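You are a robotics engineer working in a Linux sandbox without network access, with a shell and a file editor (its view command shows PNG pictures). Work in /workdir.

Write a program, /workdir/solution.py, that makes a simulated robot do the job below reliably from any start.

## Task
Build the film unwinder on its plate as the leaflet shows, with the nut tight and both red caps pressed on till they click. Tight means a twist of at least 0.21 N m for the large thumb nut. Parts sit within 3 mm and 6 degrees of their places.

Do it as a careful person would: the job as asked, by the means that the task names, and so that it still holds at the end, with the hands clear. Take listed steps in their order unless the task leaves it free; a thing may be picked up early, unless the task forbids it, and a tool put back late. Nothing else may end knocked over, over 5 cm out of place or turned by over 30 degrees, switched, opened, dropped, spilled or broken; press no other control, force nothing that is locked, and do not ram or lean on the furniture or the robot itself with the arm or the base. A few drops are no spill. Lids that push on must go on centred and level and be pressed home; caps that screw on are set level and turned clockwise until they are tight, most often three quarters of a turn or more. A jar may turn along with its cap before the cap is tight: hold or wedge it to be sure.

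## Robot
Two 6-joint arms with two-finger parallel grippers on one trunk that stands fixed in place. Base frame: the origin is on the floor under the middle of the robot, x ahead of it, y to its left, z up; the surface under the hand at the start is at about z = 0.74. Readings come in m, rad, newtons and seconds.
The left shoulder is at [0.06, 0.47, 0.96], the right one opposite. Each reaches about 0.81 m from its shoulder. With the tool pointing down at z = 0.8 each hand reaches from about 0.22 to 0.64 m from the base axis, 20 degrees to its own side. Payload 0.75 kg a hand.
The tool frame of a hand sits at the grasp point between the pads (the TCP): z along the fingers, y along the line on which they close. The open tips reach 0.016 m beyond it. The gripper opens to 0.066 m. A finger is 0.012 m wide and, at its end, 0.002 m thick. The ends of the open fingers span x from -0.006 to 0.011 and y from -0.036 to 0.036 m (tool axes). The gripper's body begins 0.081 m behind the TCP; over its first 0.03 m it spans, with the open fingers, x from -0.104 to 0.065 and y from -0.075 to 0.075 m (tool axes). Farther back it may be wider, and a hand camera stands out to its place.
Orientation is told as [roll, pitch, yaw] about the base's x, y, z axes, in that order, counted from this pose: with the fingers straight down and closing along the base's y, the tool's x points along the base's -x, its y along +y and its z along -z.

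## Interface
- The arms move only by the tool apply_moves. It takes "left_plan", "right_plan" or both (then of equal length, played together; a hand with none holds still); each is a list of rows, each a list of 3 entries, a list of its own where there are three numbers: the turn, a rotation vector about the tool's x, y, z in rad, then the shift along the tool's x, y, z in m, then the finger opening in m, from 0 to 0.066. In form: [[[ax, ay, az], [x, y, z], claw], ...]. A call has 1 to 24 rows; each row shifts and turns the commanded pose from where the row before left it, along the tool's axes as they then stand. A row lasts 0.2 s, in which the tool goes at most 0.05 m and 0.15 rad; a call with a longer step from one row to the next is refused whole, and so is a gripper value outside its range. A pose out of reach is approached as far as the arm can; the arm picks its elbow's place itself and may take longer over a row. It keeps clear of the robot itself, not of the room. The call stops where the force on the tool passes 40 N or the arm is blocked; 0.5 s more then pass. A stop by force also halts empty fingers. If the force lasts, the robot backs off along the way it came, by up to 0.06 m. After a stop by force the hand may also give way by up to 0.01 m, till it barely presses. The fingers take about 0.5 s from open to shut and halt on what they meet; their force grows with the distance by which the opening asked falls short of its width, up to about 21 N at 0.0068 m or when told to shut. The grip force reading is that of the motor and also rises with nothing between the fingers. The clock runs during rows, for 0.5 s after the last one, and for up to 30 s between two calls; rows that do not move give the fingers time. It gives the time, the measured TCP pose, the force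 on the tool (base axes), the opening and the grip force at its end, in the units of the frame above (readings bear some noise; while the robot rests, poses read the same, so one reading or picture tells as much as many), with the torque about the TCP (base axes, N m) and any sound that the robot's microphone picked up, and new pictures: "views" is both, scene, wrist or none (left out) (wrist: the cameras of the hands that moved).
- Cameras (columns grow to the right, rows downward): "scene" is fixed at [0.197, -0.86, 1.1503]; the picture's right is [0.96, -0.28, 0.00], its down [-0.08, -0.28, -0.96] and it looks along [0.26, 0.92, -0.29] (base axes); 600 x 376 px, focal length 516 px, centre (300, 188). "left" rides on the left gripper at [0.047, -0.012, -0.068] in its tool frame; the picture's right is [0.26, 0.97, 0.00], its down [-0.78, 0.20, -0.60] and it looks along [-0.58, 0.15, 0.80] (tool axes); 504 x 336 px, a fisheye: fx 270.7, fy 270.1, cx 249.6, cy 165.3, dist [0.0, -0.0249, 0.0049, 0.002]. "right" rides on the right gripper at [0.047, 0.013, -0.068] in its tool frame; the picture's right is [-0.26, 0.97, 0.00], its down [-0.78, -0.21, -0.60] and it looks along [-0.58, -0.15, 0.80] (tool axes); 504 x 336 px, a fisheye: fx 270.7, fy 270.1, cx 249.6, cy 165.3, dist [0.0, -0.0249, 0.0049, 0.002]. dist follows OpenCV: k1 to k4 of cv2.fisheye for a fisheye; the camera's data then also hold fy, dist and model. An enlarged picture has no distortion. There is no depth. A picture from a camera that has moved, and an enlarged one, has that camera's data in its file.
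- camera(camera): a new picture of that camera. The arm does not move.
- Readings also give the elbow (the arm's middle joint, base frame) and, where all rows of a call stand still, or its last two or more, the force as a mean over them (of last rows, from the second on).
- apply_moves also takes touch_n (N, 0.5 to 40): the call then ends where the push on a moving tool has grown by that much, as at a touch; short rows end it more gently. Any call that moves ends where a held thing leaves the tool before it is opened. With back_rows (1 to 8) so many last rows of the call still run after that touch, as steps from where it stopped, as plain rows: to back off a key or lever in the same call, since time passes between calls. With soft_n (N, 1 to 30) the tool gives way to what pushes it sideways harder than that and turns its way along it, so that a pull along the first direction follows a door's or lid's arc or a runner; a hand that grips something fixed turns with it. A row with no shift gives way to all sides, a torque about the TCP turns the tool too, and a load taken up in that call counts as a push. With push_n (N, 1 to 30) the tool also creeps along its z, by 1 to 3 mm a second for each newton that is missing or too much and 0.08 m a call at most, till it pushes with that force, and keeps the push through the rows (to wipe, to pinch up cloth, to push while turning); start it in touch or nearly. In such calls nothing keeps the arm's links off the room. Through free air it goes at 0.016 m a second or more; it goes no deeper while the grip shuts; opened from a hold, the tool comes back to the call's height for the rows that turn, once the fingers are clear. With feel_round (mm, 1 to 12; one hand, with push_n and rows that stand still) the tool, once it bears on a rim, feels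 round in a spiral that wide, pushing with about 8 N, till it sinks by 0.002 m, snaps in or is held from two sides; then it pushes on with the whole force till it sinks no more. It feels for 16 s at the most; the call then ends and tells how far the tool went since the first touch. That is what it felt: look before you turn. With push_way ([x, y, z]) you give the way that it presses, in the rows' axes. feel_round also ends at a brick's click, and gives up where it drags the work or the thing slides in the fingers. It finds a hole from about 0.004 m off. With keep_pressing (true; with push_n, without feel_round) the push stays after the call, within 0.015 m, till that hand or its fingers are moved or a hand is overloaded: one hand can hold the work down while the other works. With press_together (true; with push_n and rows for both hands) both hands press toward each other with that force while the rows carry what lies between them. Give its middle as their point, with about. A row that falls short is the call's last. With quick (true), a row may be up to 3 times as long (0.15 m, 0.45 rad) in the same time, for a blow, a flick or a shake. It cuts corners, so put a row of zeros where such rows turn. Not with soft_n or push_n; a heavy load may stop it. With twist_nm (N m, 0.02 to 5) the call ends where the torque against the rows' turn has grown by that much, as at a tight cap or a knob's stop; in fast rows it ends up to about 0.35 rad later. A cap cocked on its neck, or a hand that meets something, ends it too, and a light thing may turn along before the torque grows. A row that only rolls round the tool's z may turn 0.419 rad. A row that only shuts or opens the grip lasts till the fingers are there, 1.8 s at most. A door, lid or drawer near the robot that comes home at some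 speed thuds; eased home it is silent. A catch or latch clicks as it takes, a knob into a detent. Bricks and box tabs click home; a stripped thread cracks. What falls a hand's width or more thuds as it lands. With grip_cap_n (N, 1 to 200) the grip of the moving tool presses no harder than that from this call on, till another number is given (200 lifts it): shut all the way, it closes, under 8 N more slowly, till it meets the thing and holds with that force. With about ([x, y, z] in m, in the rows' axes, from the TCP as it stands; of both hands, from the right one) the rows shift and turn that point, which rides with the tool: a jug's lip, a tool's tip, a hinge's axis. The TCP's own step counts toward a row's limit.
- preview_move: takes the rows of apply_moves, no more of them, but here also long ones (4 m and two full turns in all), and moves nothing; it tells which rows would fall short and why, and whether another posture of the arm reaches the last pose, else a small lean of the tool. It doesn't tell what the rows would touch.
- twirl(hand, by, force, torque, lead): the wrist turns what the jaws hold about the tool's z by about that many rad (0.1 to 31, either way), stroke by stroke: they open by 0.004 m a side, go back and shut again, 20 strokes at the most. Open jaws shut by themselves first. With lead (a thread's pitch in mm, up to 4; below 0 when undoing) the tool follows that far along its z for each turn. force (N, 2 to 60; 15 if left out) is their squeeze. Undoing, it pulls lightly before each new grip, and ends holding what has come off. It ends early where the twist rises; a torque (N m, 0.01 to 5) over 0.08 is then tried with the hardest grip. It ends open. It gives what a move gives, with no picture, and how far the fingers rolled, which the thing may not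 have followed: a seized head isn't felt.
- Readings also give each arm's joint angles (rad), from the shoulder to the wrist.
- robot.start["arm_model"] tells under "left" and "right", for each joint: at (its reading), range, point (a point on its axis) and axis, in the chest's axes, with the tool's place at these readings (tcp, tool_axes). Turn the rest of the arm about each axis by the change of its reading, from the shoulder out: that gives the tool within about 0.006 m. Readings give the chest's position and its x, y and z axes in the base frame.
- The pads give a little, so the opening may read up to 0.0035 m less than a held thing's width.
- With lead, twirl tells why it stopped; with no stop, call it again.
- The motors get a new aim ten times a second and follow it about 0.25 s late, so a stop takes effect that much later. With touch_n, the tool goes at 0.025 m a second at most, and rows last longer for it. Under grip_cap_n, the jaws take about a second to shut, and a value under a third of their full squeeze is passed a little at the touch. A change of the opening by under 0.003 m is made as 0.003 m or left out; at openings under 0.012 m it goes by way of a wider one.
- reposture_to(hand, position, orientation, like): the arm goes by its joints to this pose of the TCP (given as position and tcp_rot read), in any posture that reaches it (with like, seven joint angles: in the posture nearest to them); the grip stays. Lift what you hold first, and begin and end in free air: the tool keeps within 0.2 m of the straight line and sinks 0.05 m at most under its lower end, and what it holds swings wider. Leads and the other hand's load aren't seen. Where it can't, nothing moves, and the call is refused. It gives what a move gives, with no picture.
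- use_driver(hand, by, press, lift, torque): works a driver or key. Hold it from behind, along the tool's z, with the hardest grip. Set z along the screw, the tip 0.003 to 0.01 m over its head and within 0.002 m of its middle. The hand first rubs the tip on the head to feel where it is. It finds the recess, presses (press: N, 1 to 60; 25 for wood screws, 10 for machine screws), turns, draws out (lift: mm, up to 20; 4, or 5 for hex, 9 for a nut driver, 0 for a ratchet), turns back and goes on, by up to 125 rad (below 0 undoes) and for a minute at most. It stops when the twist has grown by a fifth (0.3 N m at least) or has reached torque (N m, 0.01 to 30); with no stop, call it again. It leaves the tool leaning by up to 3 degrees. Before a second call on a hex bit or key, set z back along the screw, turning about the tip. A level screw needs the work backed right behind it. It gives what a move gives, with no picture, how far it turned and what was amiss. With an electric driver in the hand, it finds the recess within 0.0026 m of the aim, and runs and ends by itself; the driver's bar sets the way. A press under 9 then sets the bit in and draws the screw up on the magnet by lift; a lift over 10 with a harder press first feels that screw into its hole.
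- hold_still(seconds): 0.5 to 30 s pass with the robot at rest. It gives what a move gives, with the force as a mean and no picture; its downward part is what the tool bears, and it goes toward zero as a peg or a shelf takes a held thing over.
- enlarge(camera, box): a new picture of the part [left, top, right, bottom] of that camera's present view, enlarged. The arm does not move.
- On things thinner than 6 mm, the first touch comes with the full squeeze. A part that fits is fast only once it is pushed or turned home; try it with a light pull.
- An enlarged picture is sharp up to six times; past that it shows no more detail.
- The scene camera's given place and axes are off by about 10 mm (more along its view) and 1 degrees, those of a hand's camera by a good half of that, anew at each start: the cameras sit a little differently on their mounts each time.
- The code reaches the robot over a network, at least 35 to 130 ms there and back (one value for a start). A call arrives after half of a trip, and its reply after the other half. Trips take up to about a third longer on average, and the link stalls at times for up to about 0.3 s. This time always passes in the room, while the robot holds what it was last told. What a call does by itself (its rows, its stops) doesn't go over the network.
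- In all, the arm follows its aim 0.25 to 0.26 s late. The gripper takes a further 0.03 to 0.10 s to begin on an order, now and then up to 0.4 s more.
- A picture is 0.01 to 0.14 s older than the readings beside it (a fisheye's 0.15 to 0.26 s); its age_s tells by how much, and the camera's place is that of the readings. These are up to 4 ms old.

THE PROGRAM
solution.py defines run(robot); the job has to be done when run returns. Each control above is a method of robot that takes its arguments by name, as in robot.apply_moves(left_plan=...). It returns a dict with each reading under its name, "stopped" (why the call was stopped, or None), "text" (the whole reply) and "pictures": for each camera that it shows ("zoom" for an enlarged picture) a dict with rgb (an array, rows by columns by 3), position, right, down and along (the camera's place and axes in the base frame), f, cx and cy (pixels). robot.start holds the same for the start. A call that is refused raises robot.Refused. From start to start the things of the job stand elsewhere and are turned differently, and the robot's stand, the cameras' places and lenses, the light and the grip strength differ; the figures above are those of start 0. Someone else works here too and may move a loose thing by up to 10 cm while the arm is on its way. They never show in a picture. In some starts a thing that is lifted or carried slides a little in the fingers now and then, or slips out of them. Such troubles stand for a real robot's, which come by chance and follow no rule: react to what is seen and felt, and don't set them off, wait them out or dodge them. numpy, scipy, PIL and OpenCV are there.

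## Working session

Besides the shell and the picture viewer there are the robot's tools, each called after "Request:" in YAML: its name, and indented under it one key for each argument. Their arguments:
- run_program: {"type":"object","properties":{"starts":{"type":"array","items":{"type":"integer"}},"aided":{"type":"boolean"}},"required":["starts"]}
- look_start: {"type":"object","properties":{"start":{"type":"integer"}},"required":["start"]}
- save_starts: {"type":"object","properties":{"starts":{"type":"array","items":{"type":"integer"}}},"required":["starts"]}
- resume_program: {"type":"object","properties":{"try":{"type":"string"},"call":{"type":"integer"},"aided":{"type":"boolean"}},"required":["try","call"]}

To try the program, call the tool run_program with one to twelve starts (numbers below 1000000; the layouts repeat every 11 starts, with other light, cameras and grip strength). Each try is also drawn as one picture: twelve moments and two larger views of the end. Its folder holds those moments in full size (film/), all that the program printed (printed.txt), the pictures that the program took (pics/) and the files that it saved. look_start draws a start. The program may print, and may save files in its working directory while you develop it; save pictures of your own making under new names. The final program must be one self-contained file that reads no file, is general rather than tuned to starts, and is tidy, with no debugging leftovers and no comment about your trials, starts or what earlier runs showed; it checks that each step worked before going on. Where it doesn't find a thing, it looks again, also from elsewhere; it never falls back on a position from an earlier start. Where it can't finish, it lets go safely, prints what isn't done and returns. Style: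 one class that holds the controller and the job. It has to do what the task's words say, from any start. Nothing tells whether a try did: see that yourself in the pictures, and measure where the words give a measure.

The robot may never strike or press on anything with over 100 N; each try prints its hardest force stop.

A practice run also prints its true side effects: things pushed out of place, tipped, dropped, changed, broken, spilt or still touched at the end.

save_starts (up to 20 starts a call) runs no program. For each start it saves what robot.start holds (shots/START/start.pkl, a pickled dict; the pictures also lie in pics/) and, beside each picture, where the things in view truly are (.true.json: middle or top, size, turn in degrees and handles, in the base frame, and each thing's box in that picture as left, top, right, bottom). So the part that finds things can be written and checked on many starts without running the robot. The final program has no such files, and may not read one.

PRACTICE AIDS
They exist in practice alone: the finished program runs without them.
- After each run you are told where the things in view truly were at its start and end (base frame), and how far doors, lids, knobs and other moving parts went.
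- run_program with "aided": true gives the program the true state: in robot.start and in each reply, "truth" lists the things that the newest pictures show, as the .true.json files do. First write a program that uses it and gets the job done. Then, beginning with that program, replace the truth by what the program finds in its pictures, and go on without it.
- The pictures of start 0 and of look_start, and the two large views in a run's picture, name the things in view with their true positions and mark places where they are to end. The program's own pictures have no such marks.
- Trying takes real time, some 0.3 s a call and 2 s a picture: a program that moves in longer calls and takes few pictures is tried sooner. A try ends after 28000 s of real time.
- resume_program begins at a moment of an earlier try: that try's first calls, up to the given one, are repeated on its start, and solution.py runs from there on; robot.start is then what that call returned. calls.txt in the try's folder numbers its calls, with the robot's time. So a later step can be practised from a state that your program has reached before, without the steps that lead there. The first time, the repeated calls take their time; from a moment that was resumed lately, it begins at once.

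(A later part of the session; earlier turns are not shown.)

View /workdir/v/a.png

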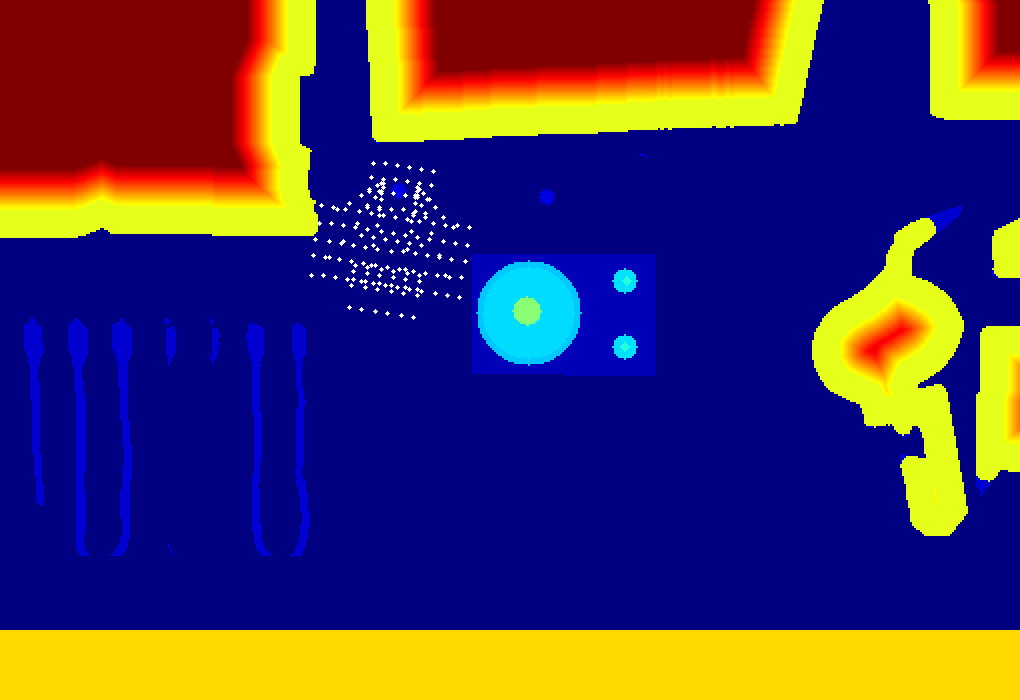

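```bash
cd /workdir && ls && wc -l src/*.py && cat make.sh && cat src/a_head.py src/b_geom.py
```

```text
L.sh
__pycache__
bak
dev
ed.py
lib.py
make.sh
mont.py
pics
reg
runs
shots
solution.py
src
start0
t1.py
v
  107 src/a_head.py
  104 src/b_geom.py
  239 src/c_edges.py
  104 src/d_maps.py
  130 src/e_plan.py
  309 src/f_ctrl.py
  161 src/g_job.py
  240 src/h_hand.py
  174 src/i_fast.py
 1568 total
#!/bin/bash
cd /workdir; cat src/*.py > lib.py; cp lib.py solution.py; for d in "$@"; do cat dev/$d.py >> solution.py; done; python3 -m py_compile solution.py
"""Builds the film unwinder on its plate, in the order of the leaflet.

Each arm first calibrates its joints and its camera against the plate and its own fingertips. Every part is
then found, measured between the fingers, threaded onto its post under closed-loop control, and checked.
Poses are 4x4 matrices, lengths metres, angles radians.
"""
from types import SimpleNamespace

import cv2
import numpy as np

MM = 1e-3
UP = np.array([0.0, 0.0, 1.0])
TABLE = 0.74
CELL = 2 * MM                                  # of maps of the bench
BENCH_AREA = (0.1, 0.8, -0.56, 0.46)           # x from, x to, y from, y to
PLATFORM_EDGE, PLATFORM_TOP = 0.174, 0.84      # of the robot's own stand
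BACK_ROW = 0.66                                # from this x on, what stands on the bench hides what is behind it
CARRY_HEIGHT = TABLE + 0.092                   # of a carried part's foot

# The plate, in its own frame: origin in the middle of its top, y towards the spindle.
PLATE_HALF = (59.15 * MM, 91.1 * MM)
PLATE_THICKNESS = 8 * MM
SPINDLE_AT = (0.0, 35 * MM)
POSTS_AT = ((-33 * MM, -62 * MM), (33 * MM, -62 * MM))
MARK_RADIUS = 15 * MM
SPINDLE_TOP, POST_TOP = 65 * MM, 54 * MM
NUT_SEAT, PITCH = 55.5 * MM, 1.25 * MM
TIGHT, FIRM, HARD = 0.21, 0.27, 0.4            # twists, in N m: asked for, aimed at, and not to be passed
CAP_PUSH = 24.0                                # newtons, at most

# Colours, as boxes of hue (degrees from -60), saturation and value, in pictures balanced on the bench's colour.
BENCH_COLOUR = np.array([0.655, 1.0, 1.26])
BENCH = [(188, 224, 0.32, 0.67, 0.15, 1.0)]
TAN = [(21, 39, 0.3, 0.75, 0.1, 1.0)]
ORANGE = [(8, 25, 0.52, 1.0, 0.15, 1.0)]
BLUE = [(195, 222, 0.68, 1.0, 0.3, 1.0), (180, 230, 0.03, 1.0, 0.96, 1.0)]
CARD = [(26, 55, 0.14, 0.55, 0.15, 1.0)]
BRASS = [(35, 125, 0.25, 1.0, 0.1, 1.0), (35, 75, 0.1, 1.0, 0.93, 1.0)]
BLACK = [(-60, 300, 0.0, 0.3, 0.0, 0.48), (-60, 300, 0.0, 1.0, 0.0, 0.19)]
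WHITE = [(-60, 300, 0.0, 0.3, 0.45, 1.0)]
RED = [(-55, 8, 0.3, 1.0, 0.15, 1.0)]


def kind_of_part(name, tints, solid, bore, grip, rims=(), smooth=True):
    """A part, in millimetres and standing on its foot.

    solid: its cylinders (radius, bottom, top);
    grip: the width between the fingers, their depth below the top and their distance from the axis;
    rims: further circles that show (radius, height); smooth: whether its flanks have a clean outline.
    """
    solid, (width, depth, offset) = np.array(solid) * MM, np.array(grip) * MM
    return SimpleNamespace(name=name, tints=tints, solid=solid, bore=bore * MM,
                           rims=np.array(rims) * MM, smooth=smooth, width=width, depth=depth, offset=offset,
                           radius=solid[:, 0].max(), height=solid[:, 2].max())


WASHER = kind_of_part("brake washer", TAN, [(20, 0, 8)], 6.5, (40, 7, 0))
HUB = kind_of_part("roll hub", ORANGE, [(52, 0, 3), (13, 3, 32)], 6.5, (26, 9.5, 0))
ROLL = kind_of_part("film roll", BLUE, [(52, 0, 30)], 38, (14, 10, 45), rims=[(40.1, 30)])
DISC = kind_of_part("clamp disc", BLACK, [(46, 0, 3), (13, 3, 15)], 6.5, (26, 9.5, 0))
NUT = kind_of_part("thumb nut", BRASS, [(14.2, 0, 14)], 4.3, (29.5, 10, 0), smooth=False)
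WHITE_ROLLER = kind_of_part("white roller", WHITE, [(11, 0, 44)], 4.5, (22, 18, 0))
BLACK_ROLLER = kind_of_part("black roller", BLACK, [(11, 0, 44)], 4.5, (22, 18, 0))
CAP = kind_of_part("red cap", RED, [(9, 0, 12), (6, 14.9, 15)], 0, (18, 11.5, 0))

# The arm.
HANDS = ("left", "right")
JOINTS = [0, 1, 3, 4, 5, 6]                    # the joints that move, among the seven that are read
SHOULDER = 1
WRIST_TO_TCP = 0.2
UPPER_ARM, FOREARM = 0.306, 0.3
LONGEST_REACH = 0.596                          # shoulder to wrist
LEANS = np.arange(-0.3, 0.91, 0.075)
HEADINGS = np.arange(-2.4, 2.41, 0.15)
# Friction gives each joint a dead band: the shoulder's by its edges going up and down, the others by half its width.
SHOULDER_LEADS = (-0.034, 0.007)
PLAY = np.array([2.2, 0, 4.0, 2.0, 2.5, 2.5]) * 1e-3
LEAST_TURN_ROUND = np.array([0.7, 5, 1.5, 0.6, 0.9, 0.9]) * 1e-3
USUAL_LEADS = np.array([(-4, -40, -6, -10, -12, -8), (4, 12, 14, 10, 6, 8)]) * 1e-3
LARGEST_LEADS = np.array([(-30, -70, -60, -80, -80, -200), (30, 80, 60, 80, 80, 200)]) * 1e-3
DOWNWARD = np.diag([-1.0, 1.0, -1.0])
FULL_OPENING = 0.066
SQUEEZE = 9 * MM                               # by how much the opening asked falls short of a part's width
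TRAVEL_HEIGHT = 0.87
FRICTION_PUSH, TOUCH = 3.0, 5.0                # newtons: read while going down freely, and beyond that at a touch
RELAY_COST = 4.0
PECKS, MISHAPS = 8, 8                          # how many to bear, at one shoulder and with one part
# How a part may have slid in the fingers: along the tool's x and z in millimetres, and round its y.
SLIDES = [(0, 0, 0), (0, 5, 0), (0, -5, 0), (5, 0, 0), (-5, 0, 0), (0, 0, 0.2), (0, 0, -0.2), (0, 9, 0)]
FISHEYE_FOCAL, FISHEYE_CENTRE = 270.0, np.array([252.0, 168.0])
SURVEY_SHIFTS = ((0, 0), (0.04, 0.07), (-0.03, -0.07))
# Postures over the plate: turn of the heading, lean, height and opening.
PLATE_VIEWS = [(0, 0, 0.95, 0.066), (0.5, 0.3, 0.9, 0.05), (0, 0.5, 0.88, 0.04), (-0.5, 0.15, 0.92, 0.066),
               (0, 0.2, 0.87, 0.055)]

# A finger, in the tool frame: its tip, and how its sides spread with the distance behind the tip.
TIP_X = (-3.0 * MM, 6.8 * MM)
TIP_Z = 15.9 * MM
TIP_THICKNESS = 2 * MM
SPREAD_BACK, SPREAD_FRONT, SPREAD_OUT, SPREAD_IN = 0.353, 0.207, 0.417, 0.096
# Boxes in the tool frame, each as x from, x to, y to either side, z from, z to: rail, camera and bracket.
HAND_BOXES = np.array([(-40, 25, 75, -111, -81), (40, 65, 33, -105, -68), (-120, -65, 30, -150, -100)]) * MM

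# Spread of an arm's unknowns: joint offsets, sag under gravity, place and turn of the camera on its mount.
CALIBRATION_SPREAD = np.r_[[0.04] * 6, 0.03, 0.03, 0.03, 0.05, 0.05, [0.007] * 3, [0.007] * 3]


# ---------------------------------------------------------------------------------------------- geometry

def rotation(vector):
    return cv2.Rodrigues(np.asarray(vector, float))[0]


def rotation_vector(matrix):
    skew = np.array([matrix[2, 1] - matrix[1, 2], matrix[0, 2] - matrix[2, 0], matrix[1, 0] - matrix[0, 1]]) / 2
    sine = np.linalg.norm(skew)
    return skew * np.arctan2(sine, (np.trace(matrix) - 1) / 2) / sine if sine > 1e-12 else skew


def pose(position=(0, 0, 0), axes=np.eye(3)):
    result = np.eye(4)
    result[:3, :3], result[:3, 3] = axes, position
    return result


def inverse(frame):
    return pose(-frame[:3, :3].T @ frame[:3, 3], frame[:3, :3].T)


def carried(frame, points):
    """Points of a frame, in the frame that it is given in."""
    return np.asarray(points) @ frame[:3, :3].T + frame[:3, 3]


def nudged(frame, step):
    """The frame shifted by step[:3] and turned about its own origin by step[3:]."""
    return pose(frame[:3, 3] + step[:3], rotation(step[3:]) @ frame[:3, :3])


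def gap(goal, frame):
    """The step that nudges the frame onto the goal."""
    return np.r_[goal[:3, 3] - frame[:3, 3], rotation_vector(goal[:3, :3] @ frame[:3, :3].T)]


def apart(frame, other):
    """The level distance between two frames."""
    return np.linalg.norm(frame[:2, 3] - other[:2, 3])


def raised(frame, height):
    return pose(frame[:3, 3] + height * UP, frame[:3, :3])


def tool_axes(heading, lean):
    """Fingers that close level and lean from straight down towards the heading."""
    return rotation(heading * UP) @ rotation([0, -lean, 0]) @ DOWNWARD


def holding(point, axes, place):
    """The tool pose with these axes that brings a point of the tool to a place."""
    return pose(np.asarray(place) - axes @ point, axes)


def bearing(vector):
    return np.arctan2(vector[1], vector[0])


def unit(vectors):
    return vectors / np.maximum(np.linalg.norm(vectors, axis=-1, keepdims=True), 1e-12)


def slope(function, x, step=1e-6):
    """Value and Jacobian of a function."""
    value = function(x)
    return value, np.array([function(x + step * row) - value for row in np.eye(len(x))]).T / step


def forward(arm, angles):
    """Tool pose for joint angles, with the joints' axes and a point on each."""
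    chain, axes, points = np.eye(4), np.empty((6, 3)), np.empty((6, 3))
    for i in range(6):
        axes[i], points[i] = chain[:3, :3] @ arm.axes[i], carried(chain, arm.points[i])
        turn = rotation(arm.axes[i] * (angles[i] - arm.rest[i]))
        chain = chain @ pose(arm.points[i] - turn @ arm.points[i], turn)
    return chain @ arm.rest_tool, axes, points


def jacobian(axes, points, place):
    return np.r_[np.cross(axes, place - points).T, axes.T]


def solve_joints(model, goal, angles):
    """Joint angles, near the given ones, at which model(angles) puts the tool at the goal."""
    for _ in range(40):
        tool, axes, points = model(angles)
        miss = gap(goal, tool)
        if np.abs(miss).max() < 1e-6:
            break
        matrix = jacobian(axes, points, tool[:3, 3])
        step = np.linalg.solve(matrix.T @ matrix + 1e-6 * np.eye(6), matrix.T @ miss)
        angles = angles + step / max(1.0, np.abs(step).max() / 0.3)
    return angles


def deflected(arm, angles, calibration):
    """Like forward(), for the true arm: its joints are offset and sag under the hand's weight."""
    tool, axes, points = forward(arm, angles)
    levers = -np.cross(axes, carried(tool, (0, 0, -0.1)) - points)[:, 2]
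    return forward(arm, angles + calibration[:6] + np.r_[0, calibration[6:11]] * levers)
```

```bash
cd /workdir && cat src/e_plan.py
```

```text
# ------------------------------------------------------------------------------------------ choosing grips

def cell_of(points):
    """Row and column in a map of the bench."""
    size = np.ceil(np.diff(BENCH_AREA)[::2] / CELL - 1e-6).astype(int)
    cells = np.clip(np.rint((np.asarray(points)[..., :2] - BENCH_AREA[::2]) / CELL).astype(int), 0, size - 1)
    return cells[..., 0], cells[..., 1]


def disc_of(radius):
    return cv2.getStructuringElement(cv2.MORPH_ELLIPSE, (2 * round(radius / CELL) + 1,) * 2)


def add_cylinder(heights, middle, radius, top):
    row, column = cell_of(middle)
    outline = cv2.circle(np.zeros(heights.shape, np.uint8), (int(column), int(row)), round(radius / CELL), 1, -1)
    heights[outline > 0] = np.maximum(heights[outline > 0], top)


def covered_cells(views):
    """Where on a map of the bench the views show something other than the bare bench."""
    bare = shown = False
    for view in views:
        colours, seen = bench_map(view, BENCH_AREA, TABLE, CELL)
        bare, shown = bare | seen & bare_bench(view, colours), shown | seen
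    return shown & ~bare


def clutter_heights(covered):
    """Guessed heights of unknown things on the bench: the broader, the taller."""
    taken = np.uint8(covered)
    front, back = cell_of([(PLATFORM_EDGE + 0.07, 0), (BACK_ROW, 0)])[0]
    taken[:front], taken[back:] = 0, np.maximum.accumulate(taken[back:])
    inside = cv2.distanceTransform(taken, cv2.DIST_L2, 3) * CELL
    broad = cv2.dilate(inside, disc_of(14 * MM)) > 12 * MM
    return np.float32(TABLE + taken * np.where(broad, np.clip(0.05 + 1.5 * inside, 0.09, 0.27), 0.012))


def finger_gap(kind):
    """The opening with which the fingers go down around a part."""
    return kind.width + 16 * MM


def hand_points(opening):
    """Points on the underside of the hand, in the tool frame."""
    points = [(x, side * y, TIP_Z - back) for side in (-1, 1) for back in np.array([0, 10, 25, 45, 70, 95]) * MM
              for x in (TIP_X[0] - SPREAD_BACK * back, TIP_X[1] + SPREAD_FRONT * back)
              for y in (opening / 2, opening / 2 + TIP_THICKNESS + SPREAD_OUT * back)]
    for first, last, half, low, high in HAND_BOXES:
        ys = np.linspace(-half, half, int(half / (6 * MM)) + 1)
        points += [(x, y, high) for x in np.linspace(first, last, 4) for y in ys] + [(last, y, low) for y in ys]
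    return np.array(points)


def grip_pose(kind, lean, side):
    """The tool's pose in the frame of a part that it grips, heading along that frame's x."""
    axes = tool_axes(0, lean)
    pad = np.array([np.mean(TIP_X) + 4 * MM * np.sin(lean), 0, TIP_Z])
    lowest = min(axes[2, 0] * (x - pad[0]) for x in TIP_X)
    return holding(pad, axes, (0, side * kind.offset, kind.height - kind.depth - lowest))


def turned_to(place, heading):
    return pose(place, rotation(heading * UP))


def posture_costs(arm, tools):
    """How awkward tool poses are: near the end of the arm's reach, or with the wrist straight or twisted."""
    fingers = tools[:, :3, 2]
    wrist = tools[:, :3, 3] - WRIST_TO_TCP * fingers - arm.shoulder
    reach, azimuth = np.linalg.norm(wrist, axis=1), bearing(wrist.T)
    fold, lift = (np.arccos(np.clip((reach ** 2 + near ** 2 - far ** 2) / (2 * reach * near), -1, 1))
                  for near, far in ((FOREARM, UPPER_ARM), (UPPER_ARM, FOREARM)))
    rise = np.arcsin(wrist[:, 2] / reach)
    dip = fold - rise
    bend = -np.sin(dip) * (fingers[:, 0] * np.cos(azimuth) + fingers[:, 1] * np.sin(azimuth)) - np.cos(dip) * fingers[:, 2]
    twist = np.abs((bearing(tools[:, :3, 1].T) - np.pi / 2 - azimuth + np.pi) % (2 * np.pi) - np.pi)
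    lowest = deflected(arm, np.r_[0, arm.limits[SHOULDER, 1], 0.7, 0, 0.5, 0], arm.calibration)[2]
    spare = rise + lift - np.arcsin(unit(lowest[SHOULDER + 1] - lowest[SHOULDER])[2])
    cost = (0.4 * twist + np.maximum(reach - LONGEST_REACH + 0.025, 0) * 40 + np.maximum(0.55 - bend, 0) * 4
            + np.maximum(0.07 - spare, 0) * 40)
    possible = (reach < LONGEST_REACH - 4 * MM) & (reach > 0.25) & (bend > 0.14) & (twist < 2.0) & (spare > 0.015)
    return np.where(possible, cost, np.inf)


def grip_costs(arms, kind, place, rise, heights):
    """The cost of each heading for each way to hold a part at a place, from which it has to rise that far.

    The ways are keyed by hand, lean and the side on which the fingers take an off-centre grip.
    """
    near, wide = (cv2.dilate(heights, disc_of(margin)) for margin in (4 * MM, 12 * MM))
    frames = np.array([turned_to(place, heading) for heading in HEADINGS])
    hand, costs = hand_points(finger_gap(kind)), {}
    for lean in LEANS:
        for side in (-1, 1) if kind.offset else (0,):
            tools = frames @ grip_pose(kind, lean, side)
            points = np.einsum("hij,pj->hpi", tools[:, :3, :3], hand) + tools[:, None, :3, 3]
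            crowding = sum(weight * np.maximum(level[cell_of(points)] + margin - points[..., 2], 0).max(axis=1)
                           for level, margin, weight in ((near, 0, 1500), (wide, 6 * MM, 60)))
            for arm in arms:
                posture = np.maximum(posture_costs(arm, tools), posture_costs(arm, tools + (pose(rise * UP) - np.eye(4))))
                costs[arm.hand, lean, side] = crowding + posture + abs(lean - 0.05) + 3 * max(lean - 0.55, 0)
    return costs


def discourage(costs, way, heading):
    """Raises the cost of the grips that are much like one that was tried before."""
    for (hand, lean, _), row in costs.items():
        if hand == way[0]:
            row += 1.5 * np.exp(-((HEADINGS - heading) / 0.6) ** 2 - ((lean - way[1]) / 0.4) ** 2)


def best_transfer(taking, leaving):
    """The cheapest way to hold a part at both ends of a transfer, with its cost and both headings."""
    way = min(taking, key=lambda each: taking[each].min() + leaving[each].min())
    return SimpleNamespace(way=way, cost=taking[way].min() + leaving[way].min(),
                           taking=HEADINGS[taking[way].argmin()], leaving=HEADINGS[leaving[way].argmin()])


def best_stroke(costs):
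    """The way to hold a part that allows the longest turn, with the headings at which that begins and ends."""
    strokes = []
    for (hand, lean, _), row in costs.items():
        bounds = np.flatnonzero(np.diff(np.r_[0, row < min(row.min() + 1.5, 6.0), 0]))
        strokes += [SimpleNamespace(hand=hand, lean=lean, first=HEADINGS[end - 1], last=HEADINGS[start],
                                    merit=HEADINGS[end - 1] - HEADINGS[start] - 2 * row[start:end].mean())
                    for start, end in bounds.reshape(-1, 2)]
    return max(strokes, key=lambda stroke: stroke.merit)
```

```bash
cd /workdir && cat src/f_ctrl.py src/g_job.py
```

```text
class Mishap(Exception):
    """An attempt at a step went wrong."""


class UnwinderBuilder:
    """The controller of both arms and the job that they do."""

    def __init__(self, robot):
        self.robot = robot
        self.reading = robot.start
        self.arms = {hand: self.make_arm(hand) for hand in HANDS}
        self.sounds = []
        self.plate = None
        self.black_side = None
        self.sightings = []
        self.parts, self.mistaken, self.clutter, self.searches = [], [], None, 0

    # ------------------------------------------------------------------------------------------- readings

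    def make_arm(self, hand):
        start = self.robot.start
        model = start["arm_model"][hand]
        chest = pose(start["chest position"], np.array(start["chest axes"]).T)
        arm = SimpleNamespace(hand=hand, rest=np.array(model["at"])[JOINTS], limits=np.array(model["range"])[JOINTS])
        arm.points = carried(chest, np.array(model["point"])[JOINTS])
        arm.axes = unit(np.array(model["axis"])[JOINTS] @ chest[:3, :3].T)
        arm.rest_tool = chest @ pose(model["tcp"], self.squared(np.array(model["tool_axes"]).T))
        arm.shoulder = arm.points[SHOULDER]
        arm.calibration = np.zeros(len(CALIBRATION_SPREAD))
        arm.mount = inverse(self.read_tool(arm)) @ self.read_camera(start["pictures"][hand])
        picture = np.float32(start["pictures"][hand]["rgb"])
        arm.bench = np.median(picture[tinted(picture, BENCH)], axis=0)
        arm.angles = arm.rest
        self.read_joints(arm)
        arm.aim, arm.way, arm.opening = arm.angles.copy(), np.zeros(6), FULL_OPENING
        arm.edges, arm.touch = list(SHOULDER_LEADS), None
        arm.side, arm.parked, arm.astray, arm.load = np.sign(arm.shoulder[1]), False, False, None
        return arm

    @staticmethod
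    def squared(axes):
        left, _, right = np.linalg.svd(axes)
        return left @ right

    def read_tool(self, arm):
        roll, pitch, yaw = self.reading[arm.hand + "_tcp_rot"]
        axes = rotation([0, 0, yaw]) @ rotation([0, pitch, 0]) @ rotation([roll, 0, 0]) @ DOWNWARD
        return pose(self.reading[arm.hand + "_position"], axes)

    def read_camera(self, picture):
        axes = np.array([picture["right"], picture["down"], picture["along"]]).T
        return pose(picture["position"], self.squared(axes))

    def read_joints(self, arm):
        """The joint angles, from the pose reading, which is finer than their own."""
        coarse = np.array(self.reading[arm.hand + "_joint angles"])[JOINTS]
        arm.angles = solve_joints(lambda angles: forward(arm, angles), self.read_tool(arm), coarse)

    def call(self, control, **arguments):
        try:
            self.reading = control(**arguments)
        except self.robot.Refused as refusal:
            raise Mishap(f"a call was refused: {refusal}") from refusal
        self.sounds.append(str(self.reading.get("heard", "")))
        for arm in self.arms.values():
            self.read_joints(arm)

    def width(self, arm):
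        return self.reading[arm.hand + "_opening"]

    def force(self, arm):
        return np.array(self.reading[arm.hand + "_wrist_force"])

    def twist(self, arm):
        """The torque against a clockwise turn, about the tool's z."""
        return -np.array(self.reading[arm.hand + "_moment"]) @ self.read_tool(arm)[:3, 2]

    def tool(self, arm):
        """Where the tool truly is."""
        return deflected(arm, arm.angles, arm.calibration)[0]

    def joints_for(self, arm, goal, near):
        return solve_joints(lambda angles: deflected(arm, angles, arm.calibration), goal, near)

    # --------------------------------------------------------------------------------------------- motion

    def send(self, arm, aims, opening=None):
        """Commands a series of joint aims, one row each unless a step is too long."""
        if opening is not None:
            arm.opening = float(np.clip(opening, 0, FULL_OPENING))
        rows, last = [], forward(arm, arm.aim)[0]
        for aim in aims:
            goal = forward(arm, aim)[0]
            step = gap(goal, last)
            only_roll = np.abs(aim - arm.aim)[:5].max() < 1e-9
            count = int(max(np.linalg.norm(step[:3]) / 0.049, np.linalg.norm(step[3:]) / (0.3 if only_roll else 0.148)))
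            for _ in range(count + 1):
                part = step / (count + 1)
                rows.append([(part[3:] @ last[:3, :3]).tolist(), (part[:3] @ last[:3, :3]).tolist(), arm.opening])
                last = nudged(last, part)
            arm.aim, last = aim, goal
        arm.astray, astray = True, arm.astray
        for first in range(0, len(rows), 24):
            self.call(self.robot.apply_moves, **{arm.hand + "_plan": rows[first:first + 24]})
            if self.reading["stopped"] or any("out of reach" in key for key in self.reading):
                arm.aim, arm.way = arm.angles.copy(), np.zeros(6)
                raise Mishap(f"the {arm.hand} arm stopped: {self.reading['stopped'] or 'out of reach'}")
        arm.astray = astray

    def regain(self, arm):
        """After a stop, commands the pose at which the arm stands, so that its aim is known again."""
        if arm.astray:
            angles = arm.angles
            self.call(self.robot.reposture_to, hand=arm.hand, position=list(self.reading[arm.hand + "_position"]),
                      orientation=list(self.reading[arm.hand + "_tcp_rot"]),
                      like=list(self.reading[arm.hand + "_joint angles"]))
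            arm.aim, arm.way, arm.astray = angles, np.zeros(6), False

    def follow(self, arm, path, opening=None, afresh=False):
        """Takes the joints along a path of angles. Each aim leads its joint to the edge of the dead band.

        A lead that has built up is kept while its joint keeps its way, unless the path starts afresh.
        Where the shoulder's edges lie is learnt from free moves near the bench.
        """
        aims, lead, first, last = [], arm.aim - arm.angles, arm.angles, arm.angles
        if afresh:
            lead = np.clip(lead, *USUAL_LEADS)
        for angles in path:
            moving = np.abs(angles - last) > 4e-4
            way = np.where(moving, np.sign(angles - last), arm.way)
            lead = lead + PLAY * (way - arm.way)
            down = way[SHOULDER]
            if moving[SHOULDER] and (afresh or down != arm.way[SHOULDER]):
                lead[SHOULDER] = arm.edges[int(down > 0)] - (0 if afresh else 0.003 * down)
            aims.append(np.clip(angles + np.clip(lead, *LARGEST_LEADS), *arm.limits.T))
            arm.way, last = way, angles
        self.send(arm, aims, opening)
        free = abs(self.force(arm)[2]) < FRICTION_PUSH + TOUCH and self.tool(arm)[2, 3] < TRAVEL_HEIGHT + 0.02
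        if free and moving[SHOULDER] and down * (arm.angles - first)[SHOULDER] > 0.004:
            arm.edges[int(down > 0)] += 0.35 * ((arm.aim - arm.angles)[SHOULDER] - arm.edges[int(down > 0)])

    def within_reach(self, arm, goal):
        """The goal, drawn in towards the shoulder as far as the arm's length demands."""
        wrist = carried(goal, (0, 0, -WRIST_TO_TCP)) - arm.shoulder
        excess = np.linalg.norm(wrist[:2]) - np.sqrt(LONGEST_REACH ** 2 - wrist[2] ** 2)
        return nudged(goal, np.r_[-max(excess, 0) * unit(wrist[:2]), 0, 0, 0, 0])

    def glide(self, arm, goals, pace=0.035, opening=None):
        """Moves the tool through the goals on straight lines, at most pace a row, easing in and out."""
        path, tool, angles = [], self.tool(arm), arm.angles
        for goal in goals:
            step = gap(goal, tool)
            count = int(max(np.linalg.norm(step[:3]) / pace, np.linalg.norm(step[3:]) / 0.12) * 1.2) + 1
            for share in np.arange(1, count + 1) / count:
                eased = share - 0.2 * np.sin(2 * np.pi * share) / (2 * np.pi)
                angles = self.joints_for(arm, self.within_reach(arm, nudged(tool, step * eased)), angles)
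                path.append(angles)
            tool = goal
        self.follow(arm, path, opening, True)

    def miss(self, arm, goal, point):
        """How far a point of the tool, and the tool's axes, are from where the goal puts them."""
        return gap(self.within_reach(arm, goal) @ pose(point), self.tool(arm) @ pose(point))

    def correct(self, arm, miss, point):
        """One small step that takes out a miss, above all its sideways part, sparing joints a turn round."""
        tool, axes, points = deflected(arm, arm.angles, arm.calibration)
        weights = 1 / np.array([0.2 * MM, 0.2 * MM, 1.0 * MM, 0.006, 0.006, 0.02])
        matrix = jacobian(axes, points, carried(tool, point)) * weights[:, None]
        free = np.ones(6, bool)
        for _ in range(3):
            step = np.zeros(6)
            step[free] = np.linalg.solve(matrix[:, free].T @ matrix[:, free] + 400 * np.eye(free.sum()),
                                         matrix[:, free].T @ (miss * weights))
            futile = (step * arm.way < 0) & (np.abs(step) < LEAST_TURN_ROUND)
            futile[SHOULDER] &= abs(miss[2]) < 1.4 * MM
            if not futile.any():
                break
            free &= ~futile
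        self.follow(arm, [arm.angles + step])

    def fine_step(self, arm, shift, point):
        """The joint step that shifts a point of the tool with the wrist and, if it is to rise or sink, the elbow."""
        tool, axes, points = deflected(arm, arm.angles, arm.calibration)
        shares = np.array([0.1, 0, len(shift) > 2, 1, 1, 0])
        matrix = jacobian(axes, points, carried(tool, point))[:len(shift)] * shares
        return shares * (matrix.T @ np.linalg.solve(matrix @ matrix.T + 1e-5 * np.eye(len(shift)), shift))

    def trim(self, arm, miss, point):
        """Takes out a small sideways miss."""
        step = self.fine_step(arm, miss[:2], point)
        step[(step * arm.way < 0) & (np.abs(step) < LEAST_TURN_ROUND)] = 0
        self.follow(arm, [arm.angles + step])

    def settle(self, arm, goal, point, sideways=0.4 * MM, above=1.0 * MM, below=3.0 * MM, tries=14):
        """Closes in on a goal, if possible from above, until a point of the tool is within the tolerances."""
        for _ in range(tries):
            if self.force(arm)[2] > FRICTION_PUSH + 3 * TOUCH:
                raise Mishap(f"the {arm.hand} hand met something")
            miss = self.miss(arm, goal, point)
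            off, level = np.linalg.norm(miss[:2]), -above < miss[2] < below
            if not level or off > 2.5 * MM or np.linalg.norm(miss[3:5]) > 0.025:
                miss[2] = 0 if level else miss[2] + (0.5 * above if miss[2] < 0 else 0)
                self.correct(arm, 0.8 * miss, point)
            elif off > sideways:
                self.trim(arm, 0.8 * miss, point)
            else:
                return True
        return False

    def set_opening(self, arm, opening):
        self.send(arm, [arm.aim] * 2, opening)

    # ---------------------------------------------------------------------------------- pictures, calibration

    def look(self, arm, box):
        """An enlarged picture by the arm's camera, with the camera's true place."""
        self.call(self.robot.hold_still, seconds=0.5)
        picture = self.robot.enlarge(camera=arm.hand, box=[int(value) for value in box])["pictures"]["zoom"]
        read = self.read_camera(picture) @ inverse(arm.mount)
        image = np.float32(np.minimum(picture["rgb"] * BENCH_COLOUR * arm.bench[1] / arm.bench, 255))
        view = SimpleNamespace(arm=arm, image=cv2.GaussianBlur(image, (0, 0), 0.8), exposure=arm.bench[1],
                               focal=picture["f"], centre=np.array([picture["cx"], picture["cy"]]),
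                               angles=solve_joints(lambda angles: forward(arm, angles), read, arm.angles),
                               opening=self.width(arm), covers=[part for part in self.parts if part.fitted])
        return self.locate(view)

    @staticmethod
    def true_mount(arm, calibration):
        return nudged(arm.mount, calibration[11:])

    def locate(self, view):
        view.tool = deflected(view.arm, view.angles, view.arm.calibration)[0]
        view.camera = view.tool @ self.true_mount(view.arm, view.arm.calibration)
        return view

    def note_sighting(self, view, fit, of_plate):
        """Keeps a fit as evidence for the calibration."""
        turn = np.kron(np.eye(2), (np.eye(4) if of_plate else view.tool)[:3, :3])
        covariance = np.linalg.inv(turn.T @ fit.information @ turn + np.eye(6))
        floor = np.diag(np.square([0.2 * MM] * 3 + [0.001] * 3)) * (1 if of_plate else 4)
        self.sightings.append(SimpleNamespace(
            arm=view.arm, angles=view.angles, of_plate=of_plate, seen=inverse(view.camera) @ fit.frame,
            weight=np.linalg.cholesky(np.linalg.inv(covariance + floor)).T))

    def sight_fingers(self, view):
        known = any(each.arm is view.arm and not each.of_plate for each in self.sightings)
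        fit = fit_model(view, lambda eye: finger_edges(view.opening), view.tool, [0.007] * 3 + [0.007] * 3,
                        (8, 4, 3) if known else (60, 40, 20, 10, 5, 3), lambda points: np.zeros(len(points), bool))
        if fit.share > 0.5:
            self.note_sighting(view, fit, False)
            self.calibrate()
            self.locate(view)
        return fit.share > 0.5

    def fit_plate(self, view, guess, spans):
        return fit_model(view, lambda eye: plate_edges(eye, self.black_side), guess,
                         [0.02] * 3 + [0.06] * 3, spans, lambda points: self.hidden(view, points))

    def sight_plate(self, view, guess, spans):
        fit = self.fit_plate(view, guess, spans)
        good = fit.share > 0.5 and fit.count > 50
        if good:
            self.note_sighting(view, fit, True)
            self.calibrate()
            self.locate(view)
        return good

    def calibrate(self):
        """Fits the plate's place and both arms' unknowns to all sightings so far."""
        size = len(CALIBRATION_SPREAD)
        for _ in range(3):
            plate = np.eye(4) if self.plate is None else self.plate
            unknowns = np.concatenate([np.zeros(4)] + [arm.calibration for arm in self.arms.values()])
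            unknowns[2] = 0 if self.plate is None else plate[2, 3] - TABLE - PLATE_THICKNESS
            normal = np.diag(1 / np.square(np.r_[1, 1, 0.005, 1, CALIBRATION_SPREAD, CALIBRATION_SPREAD]))
            pull = -normal @ unknowns
            for each in self.sightings:
                columns = np.r_[:4, 4 + size * HANDS.index(each.arm.hand) + np.arange(size)]
                miss, matrix = self.sighting_miss(each, plate)
                miss, matrix = each.weight @ miss, each.weight @ matrix
                trust = 1 / (1 + miss @ miss / 30)
                normal[np.ix_(columns, columns)] += trust * matrix.T @ matrix
                pull[columns] -= trust * matrix.T @ miss
            step = np.linalg.solve(normal, pull)
            if self.plate is not None:
                self.plate = nudged(plate, np.r_[step[:3], 0, 0, step[3]])
            for arm, change in zip(self.arms.values(), step[4:].reshape(2, size)):
                arm.calibration = arm.calibration + change

    def sighting_miss(self, sighting, plate):
        """By how much a sighting disagrees with the calibration, and how that changes with the unknowns."""
        arm = sighting.arm
        mount = self.true_mount(arm, arm.calibration)
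        tool, axes, points = deflected(arm, sighting.angles, arm.calibration)
        base = tool if sighting.of_plate else np.eye(4)
        camera = base @ mount
        seen = camera @ sighting.seen
        matrix = np.zeros((6, 4 + len(CALIBRATION_SPREAD)))
        matrix[:3, -6:-3] = base[:3, :3]
        matrix[:, -3:] = jacobian(base[:3, :3].T, camera[:3, 3], seen[:3, 3])
        if not sighting.of_plate:
            return gap(seen, np.eye(4)), matrix
        levers = -np.cross(axes, carried(tool, (0, 0, -0.1)) - points)[:, 2]
        matrix[[0, 1, 2, 5], [0, 1, 2, 3]] = -1
        matrix[:, 4:10] = jacobian(axes, points, seen[:3, 3])
        matrix[:, 10:15] = matrix[:, 5:10] * levers[1:]
        return gap(seen, plate), matrix

    # ----------------------------------------------------------------------------------------------- survey

    def look_at(self, arm, place, radius):
        """A close picture of a place."""
        local = carried(inverse(self.tool(arm) @ self.true_mount(arm, arm.calibration)), place)
        middle = FISHEYE_CENTRE + FISHEYE_FOCAL * np.arctan2(np.hypot(*local[:2]), local[2]) * unit(local[:2])
        half = min(FISHEYE_FOCAL * np.arctan2(radius, np.linalg.norm(local)), 200)
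        middle = np.clip(middle, 30, 2 * FISHEYE_CENTRE - 30)
        room = np.minimum(np.minimum(middle, 2 * FISHEYE_CENTRE - middle), half)
        return self.look(arm, np.r_[middle - room, middle + room])

    def hidden(self, view, points, but=None):
        """Which points are hidden in a view by the fingers, by parts other than the given one, or by its post."""
        hidden = behind_fingers(view, points)
        if but is not None:
            foot = self.seat(but, 0)
            hidden |= behind_cylinder(view.camera[:3, 3] - foot, points - foot, 4.5 * MM, 0, self.top_of(but))
        for part in self.parts:
            if part is not but and part.frame is not None:
                to_part = inverse(view.tool @ part.held if part is view.arm.load else part.frame)
                hidden |= behind_part(part.kind, carried(to_part, view.camera[:3, 3]), carried(to_part, points), 1.5 * MM)
        return hidden

    def rise(self, arm, height):
        """Straight up, unless the tool is that high already."""
        tool = self.tool(arm)
        if tool[2, 3] < height - 5 * MM:
            self.glide(arm, [raised(tool, height - tool[2, 3])])

    def park(self, arm):
        if not arm.parked:
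            self.rise(arm, 0.93)
            self.glide(arm, [pose((0.27, 0.35 * arm.side, 1.0), tool_axes(-0.4 * arm.side, 0))], 0.045)
            arm.parked = True

    def engage(self, arm):
        """Clears the bench for one arm."""
        for other in self.arms.values():
            if other is not arm:
                self.park(other)
        arm.parked = False

    def overview(self, shift):
        """Pictures of the whole bench from both hands."""
        views = []
        for arm in sorted(self.arms.values(), key=lambda each: each.parked):
            self.rise(arm, 0.93)
            for x, lean in ((0.3, 0.0), (0.44, 0.1)):
                place = (x + shift[0], 0.15 * arm.side - 0.05 + shift[1], 1.04)
                self.glide(arm, [pose(place, tool_axes(-0.1 * arm.side, lean))], 0.045, FULL_OPENING)
                views.append(self.look(arm, (70, 0, 430, 200)))
            arm.parked = False
        return views

    def locate_plate(self, views):
        """Finds the plate's outline in the overview, and from close by which way round it lies."""
        for view in views:
            self.sight_fingers(view)
        score, guess, view = max((find_plate(self.locate(view), BENCH_AREA) + (view,) for view in views),
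                                 key=lambda each: each[0])
        if score < 0.5:
            return False
        guess = self.fit_plate(view, guess, (16, 8, 4)).frame
        for arm in sorted(self.arms.values(), key=lambda each: np.linalg.norm(guess[:3, 3] - each.shoulder)):
            view = self.view_plate(arm, guess, *PLATE_VIEWS[0])
            frame, side = find_black_mark(view, self.fit_plate(view, guess, (40, 20, 10, 5, 3)).frame)
            if frame is not None:
                self.black_side = side
                self.plate = turned_to(np.r_[frame[:2, 3], TABLE + PLATE_THICKNESS], bearing(frame[:3, 0]))
                if self.sight_plate(view, frame, (8, 4, 3)):
                    return True
                self.plate = self.black_side = None
        return False

    def view_plate(self, arm, plate, turn, lean, height, opening):
        self.engage(arm)
        axes = tool_axes(bearing(plate[:3, 3] - arm.shoulder) + turn, lean)
        sight = unit(axes @ (-0.22, 0, 1))
        goal = holding(arm.mount[:3, 3], axes, plate[:3, 3] + sight * (height + 0.06 - plate[2, 3]) / sight[2])
        self.glide(arm, [raised(goal, height - goal[2, 3])], opening=opening)
        view = self.look(arm, (85, 0, 415, 240))
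        self.sight_fingers(view)
        return view

    def calibrate_arm(self, arm):
        views = []
        for posture in PLATE_VIEWS + PLATE_VIEWS:
            view = self.view_plate(arm, self.plate, *posture)
            if self.sight_plate(view, self.plate, (40, 20, 10, 5, 3)):
                views.append(view)
            if len(views) == len(PLATE_VIEWS):
                return views
        raise Mishap(f"the {arm.hand} arm could not be calibrated on the plate")

    def take_stock(self, views):
        """Finds the loose parts in the views, and maps what else stands on the bench.

        A place counts less where it adjoins something large, or where a closer look has already failed.
        A part that the views don't show keeps the place at which it was last seen.
        """
        views = [self.locate(view) for view in views]
        covered = covered_cells(views)
        _, labels, blobs, _ = cv2.connectedComponentsWithStats(np.uint8(covered))
        areas = np.where(covered, blobs[labels, cv2.CC_STAT_AREA], 0) * CELL ** 2
        wanting, found = [part for part in self.parts if not part.fitted], []
        for kind in {part.kind.name: part.kind for part in wanting}.values():
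            found += [(score, frame, kind) for score, frame in find_parts(views, kind, BENCH_AREA)]
            found += [(0.55, part.frame, kind) for part in wanting if part.kind is kind and part.frame is not None]

        def merit(score, frame, kind):
            doubts = sum(name == kind.name and apart(frame, at) < 15 * MM for name, at in self.mistaken)
            joined = areas[cell_of(frame[:3, 3])] > 12 * kind.radius * (kind.radius + kind.height)
            return (score - 0.25 * joined + 4 * kind.radius) / (1 + doubts)

        for part in wanting:
            part.frame = None
        for _, frame, kind in sorted(found, key=lambda each: -merit(*each)):
            part = next((part for part in wanting if part.kind is kind and part.frame is None), None)
            clear = all(apart(frame, other.frame) > max(other.kind.radius, kind.radius)
                        for other in self.parts if other.frame is not None)
            if part is not None and clear and frame[0, 3] > PLATFORM_EDGE and not self.on_plate(frame[:3, 3]):
                part.frame = frame
        self.clutter = np.full(covered.shape, TABLE, np.float32)
        self.clutter = clutter_heights(covered & (cv2.dilate(self.heights(), disc_of(10 * MM)) < TABLE + MM))

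    def on_plate(self, place):
        return (np.abs(carried(inverse(self.plate), place)[:2]) < PLATE_HALF).all()

    def heights(self, but=None, post=None):
        """A map of how high things stand, without one part and the post that it goes on."""
        heights = self.clutter.copy()
        heights[:cell_of((PLATFORM_EDGE - 4 * MM, 0))[0]] = PLATFORM_TOP
        corners = carried(self.plate, np.array([(-1, -1, 0), (1, -1, 0), (1, 1, 0), (-1, 1, 0)]) * (*PLATE_HALF, 0))
        cv2.fillConvexPoly(heights, np.int32(cell_of(corners)[::-1]).T.copy(), float(self.plate[2, 3]))
        for at, top in [(SPINDLE_AT, SPINDLE_TOP)] + [(at, POST_TOP) for at in POSTS_AT]:
            if at != post:
                add_cylinder(heights, carried(self.plate, (*at, 0)), 5 * MM, self.plate[2, 3] + top)
        for part in self.parts:
            if part is not but and part.frame is not None and not (part.fitted and part.post == post):
                for radius, _, top in part.kind.solid:
                    add_cylinder(heights, part.frame[:3, 3], radius, part.frame[2, 3] + top)
        return heights

    def survey(self):
        """Finds the plate and the parts, and calibrates both arms."""
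        for shift in SURVEY_SHIFTS:
            views = self.overview(shift)
            if self.locate_plate(views):
                break
        else:
            raise Mishap("the plate was not found")
        for arm in sorted(self.arms.values(), key=lambda each: each.parked):
            views += self.calibrate_arm(arm)
        black, white = POSTS_AT[self.black_side], POSTS_AT[1 - self.black_side]
        steps = [(WASHER, SPINDLE_AT, 0), (HUB, SPINDLE_AT, 8), (ROLL, SPINDLE_AT, 11), (DISC, SPINDLE_AT, 41),
                 (NUT, SPINDLE_AT, 63.5), (WHITE_ROLLER, white, 0), (BLACK_ROLLER, black, 0),
                 (CAP, white, 45), (CAP, black, 45)]
        self.parts = [SimpleNamespace(kind=kind, post=post, level=level * MM, frame=None, held=None, tries=[],
                                      twists=[], fastened=False, fitted=False) for kind, post, level in steps]
        self.take_stock(views)
```

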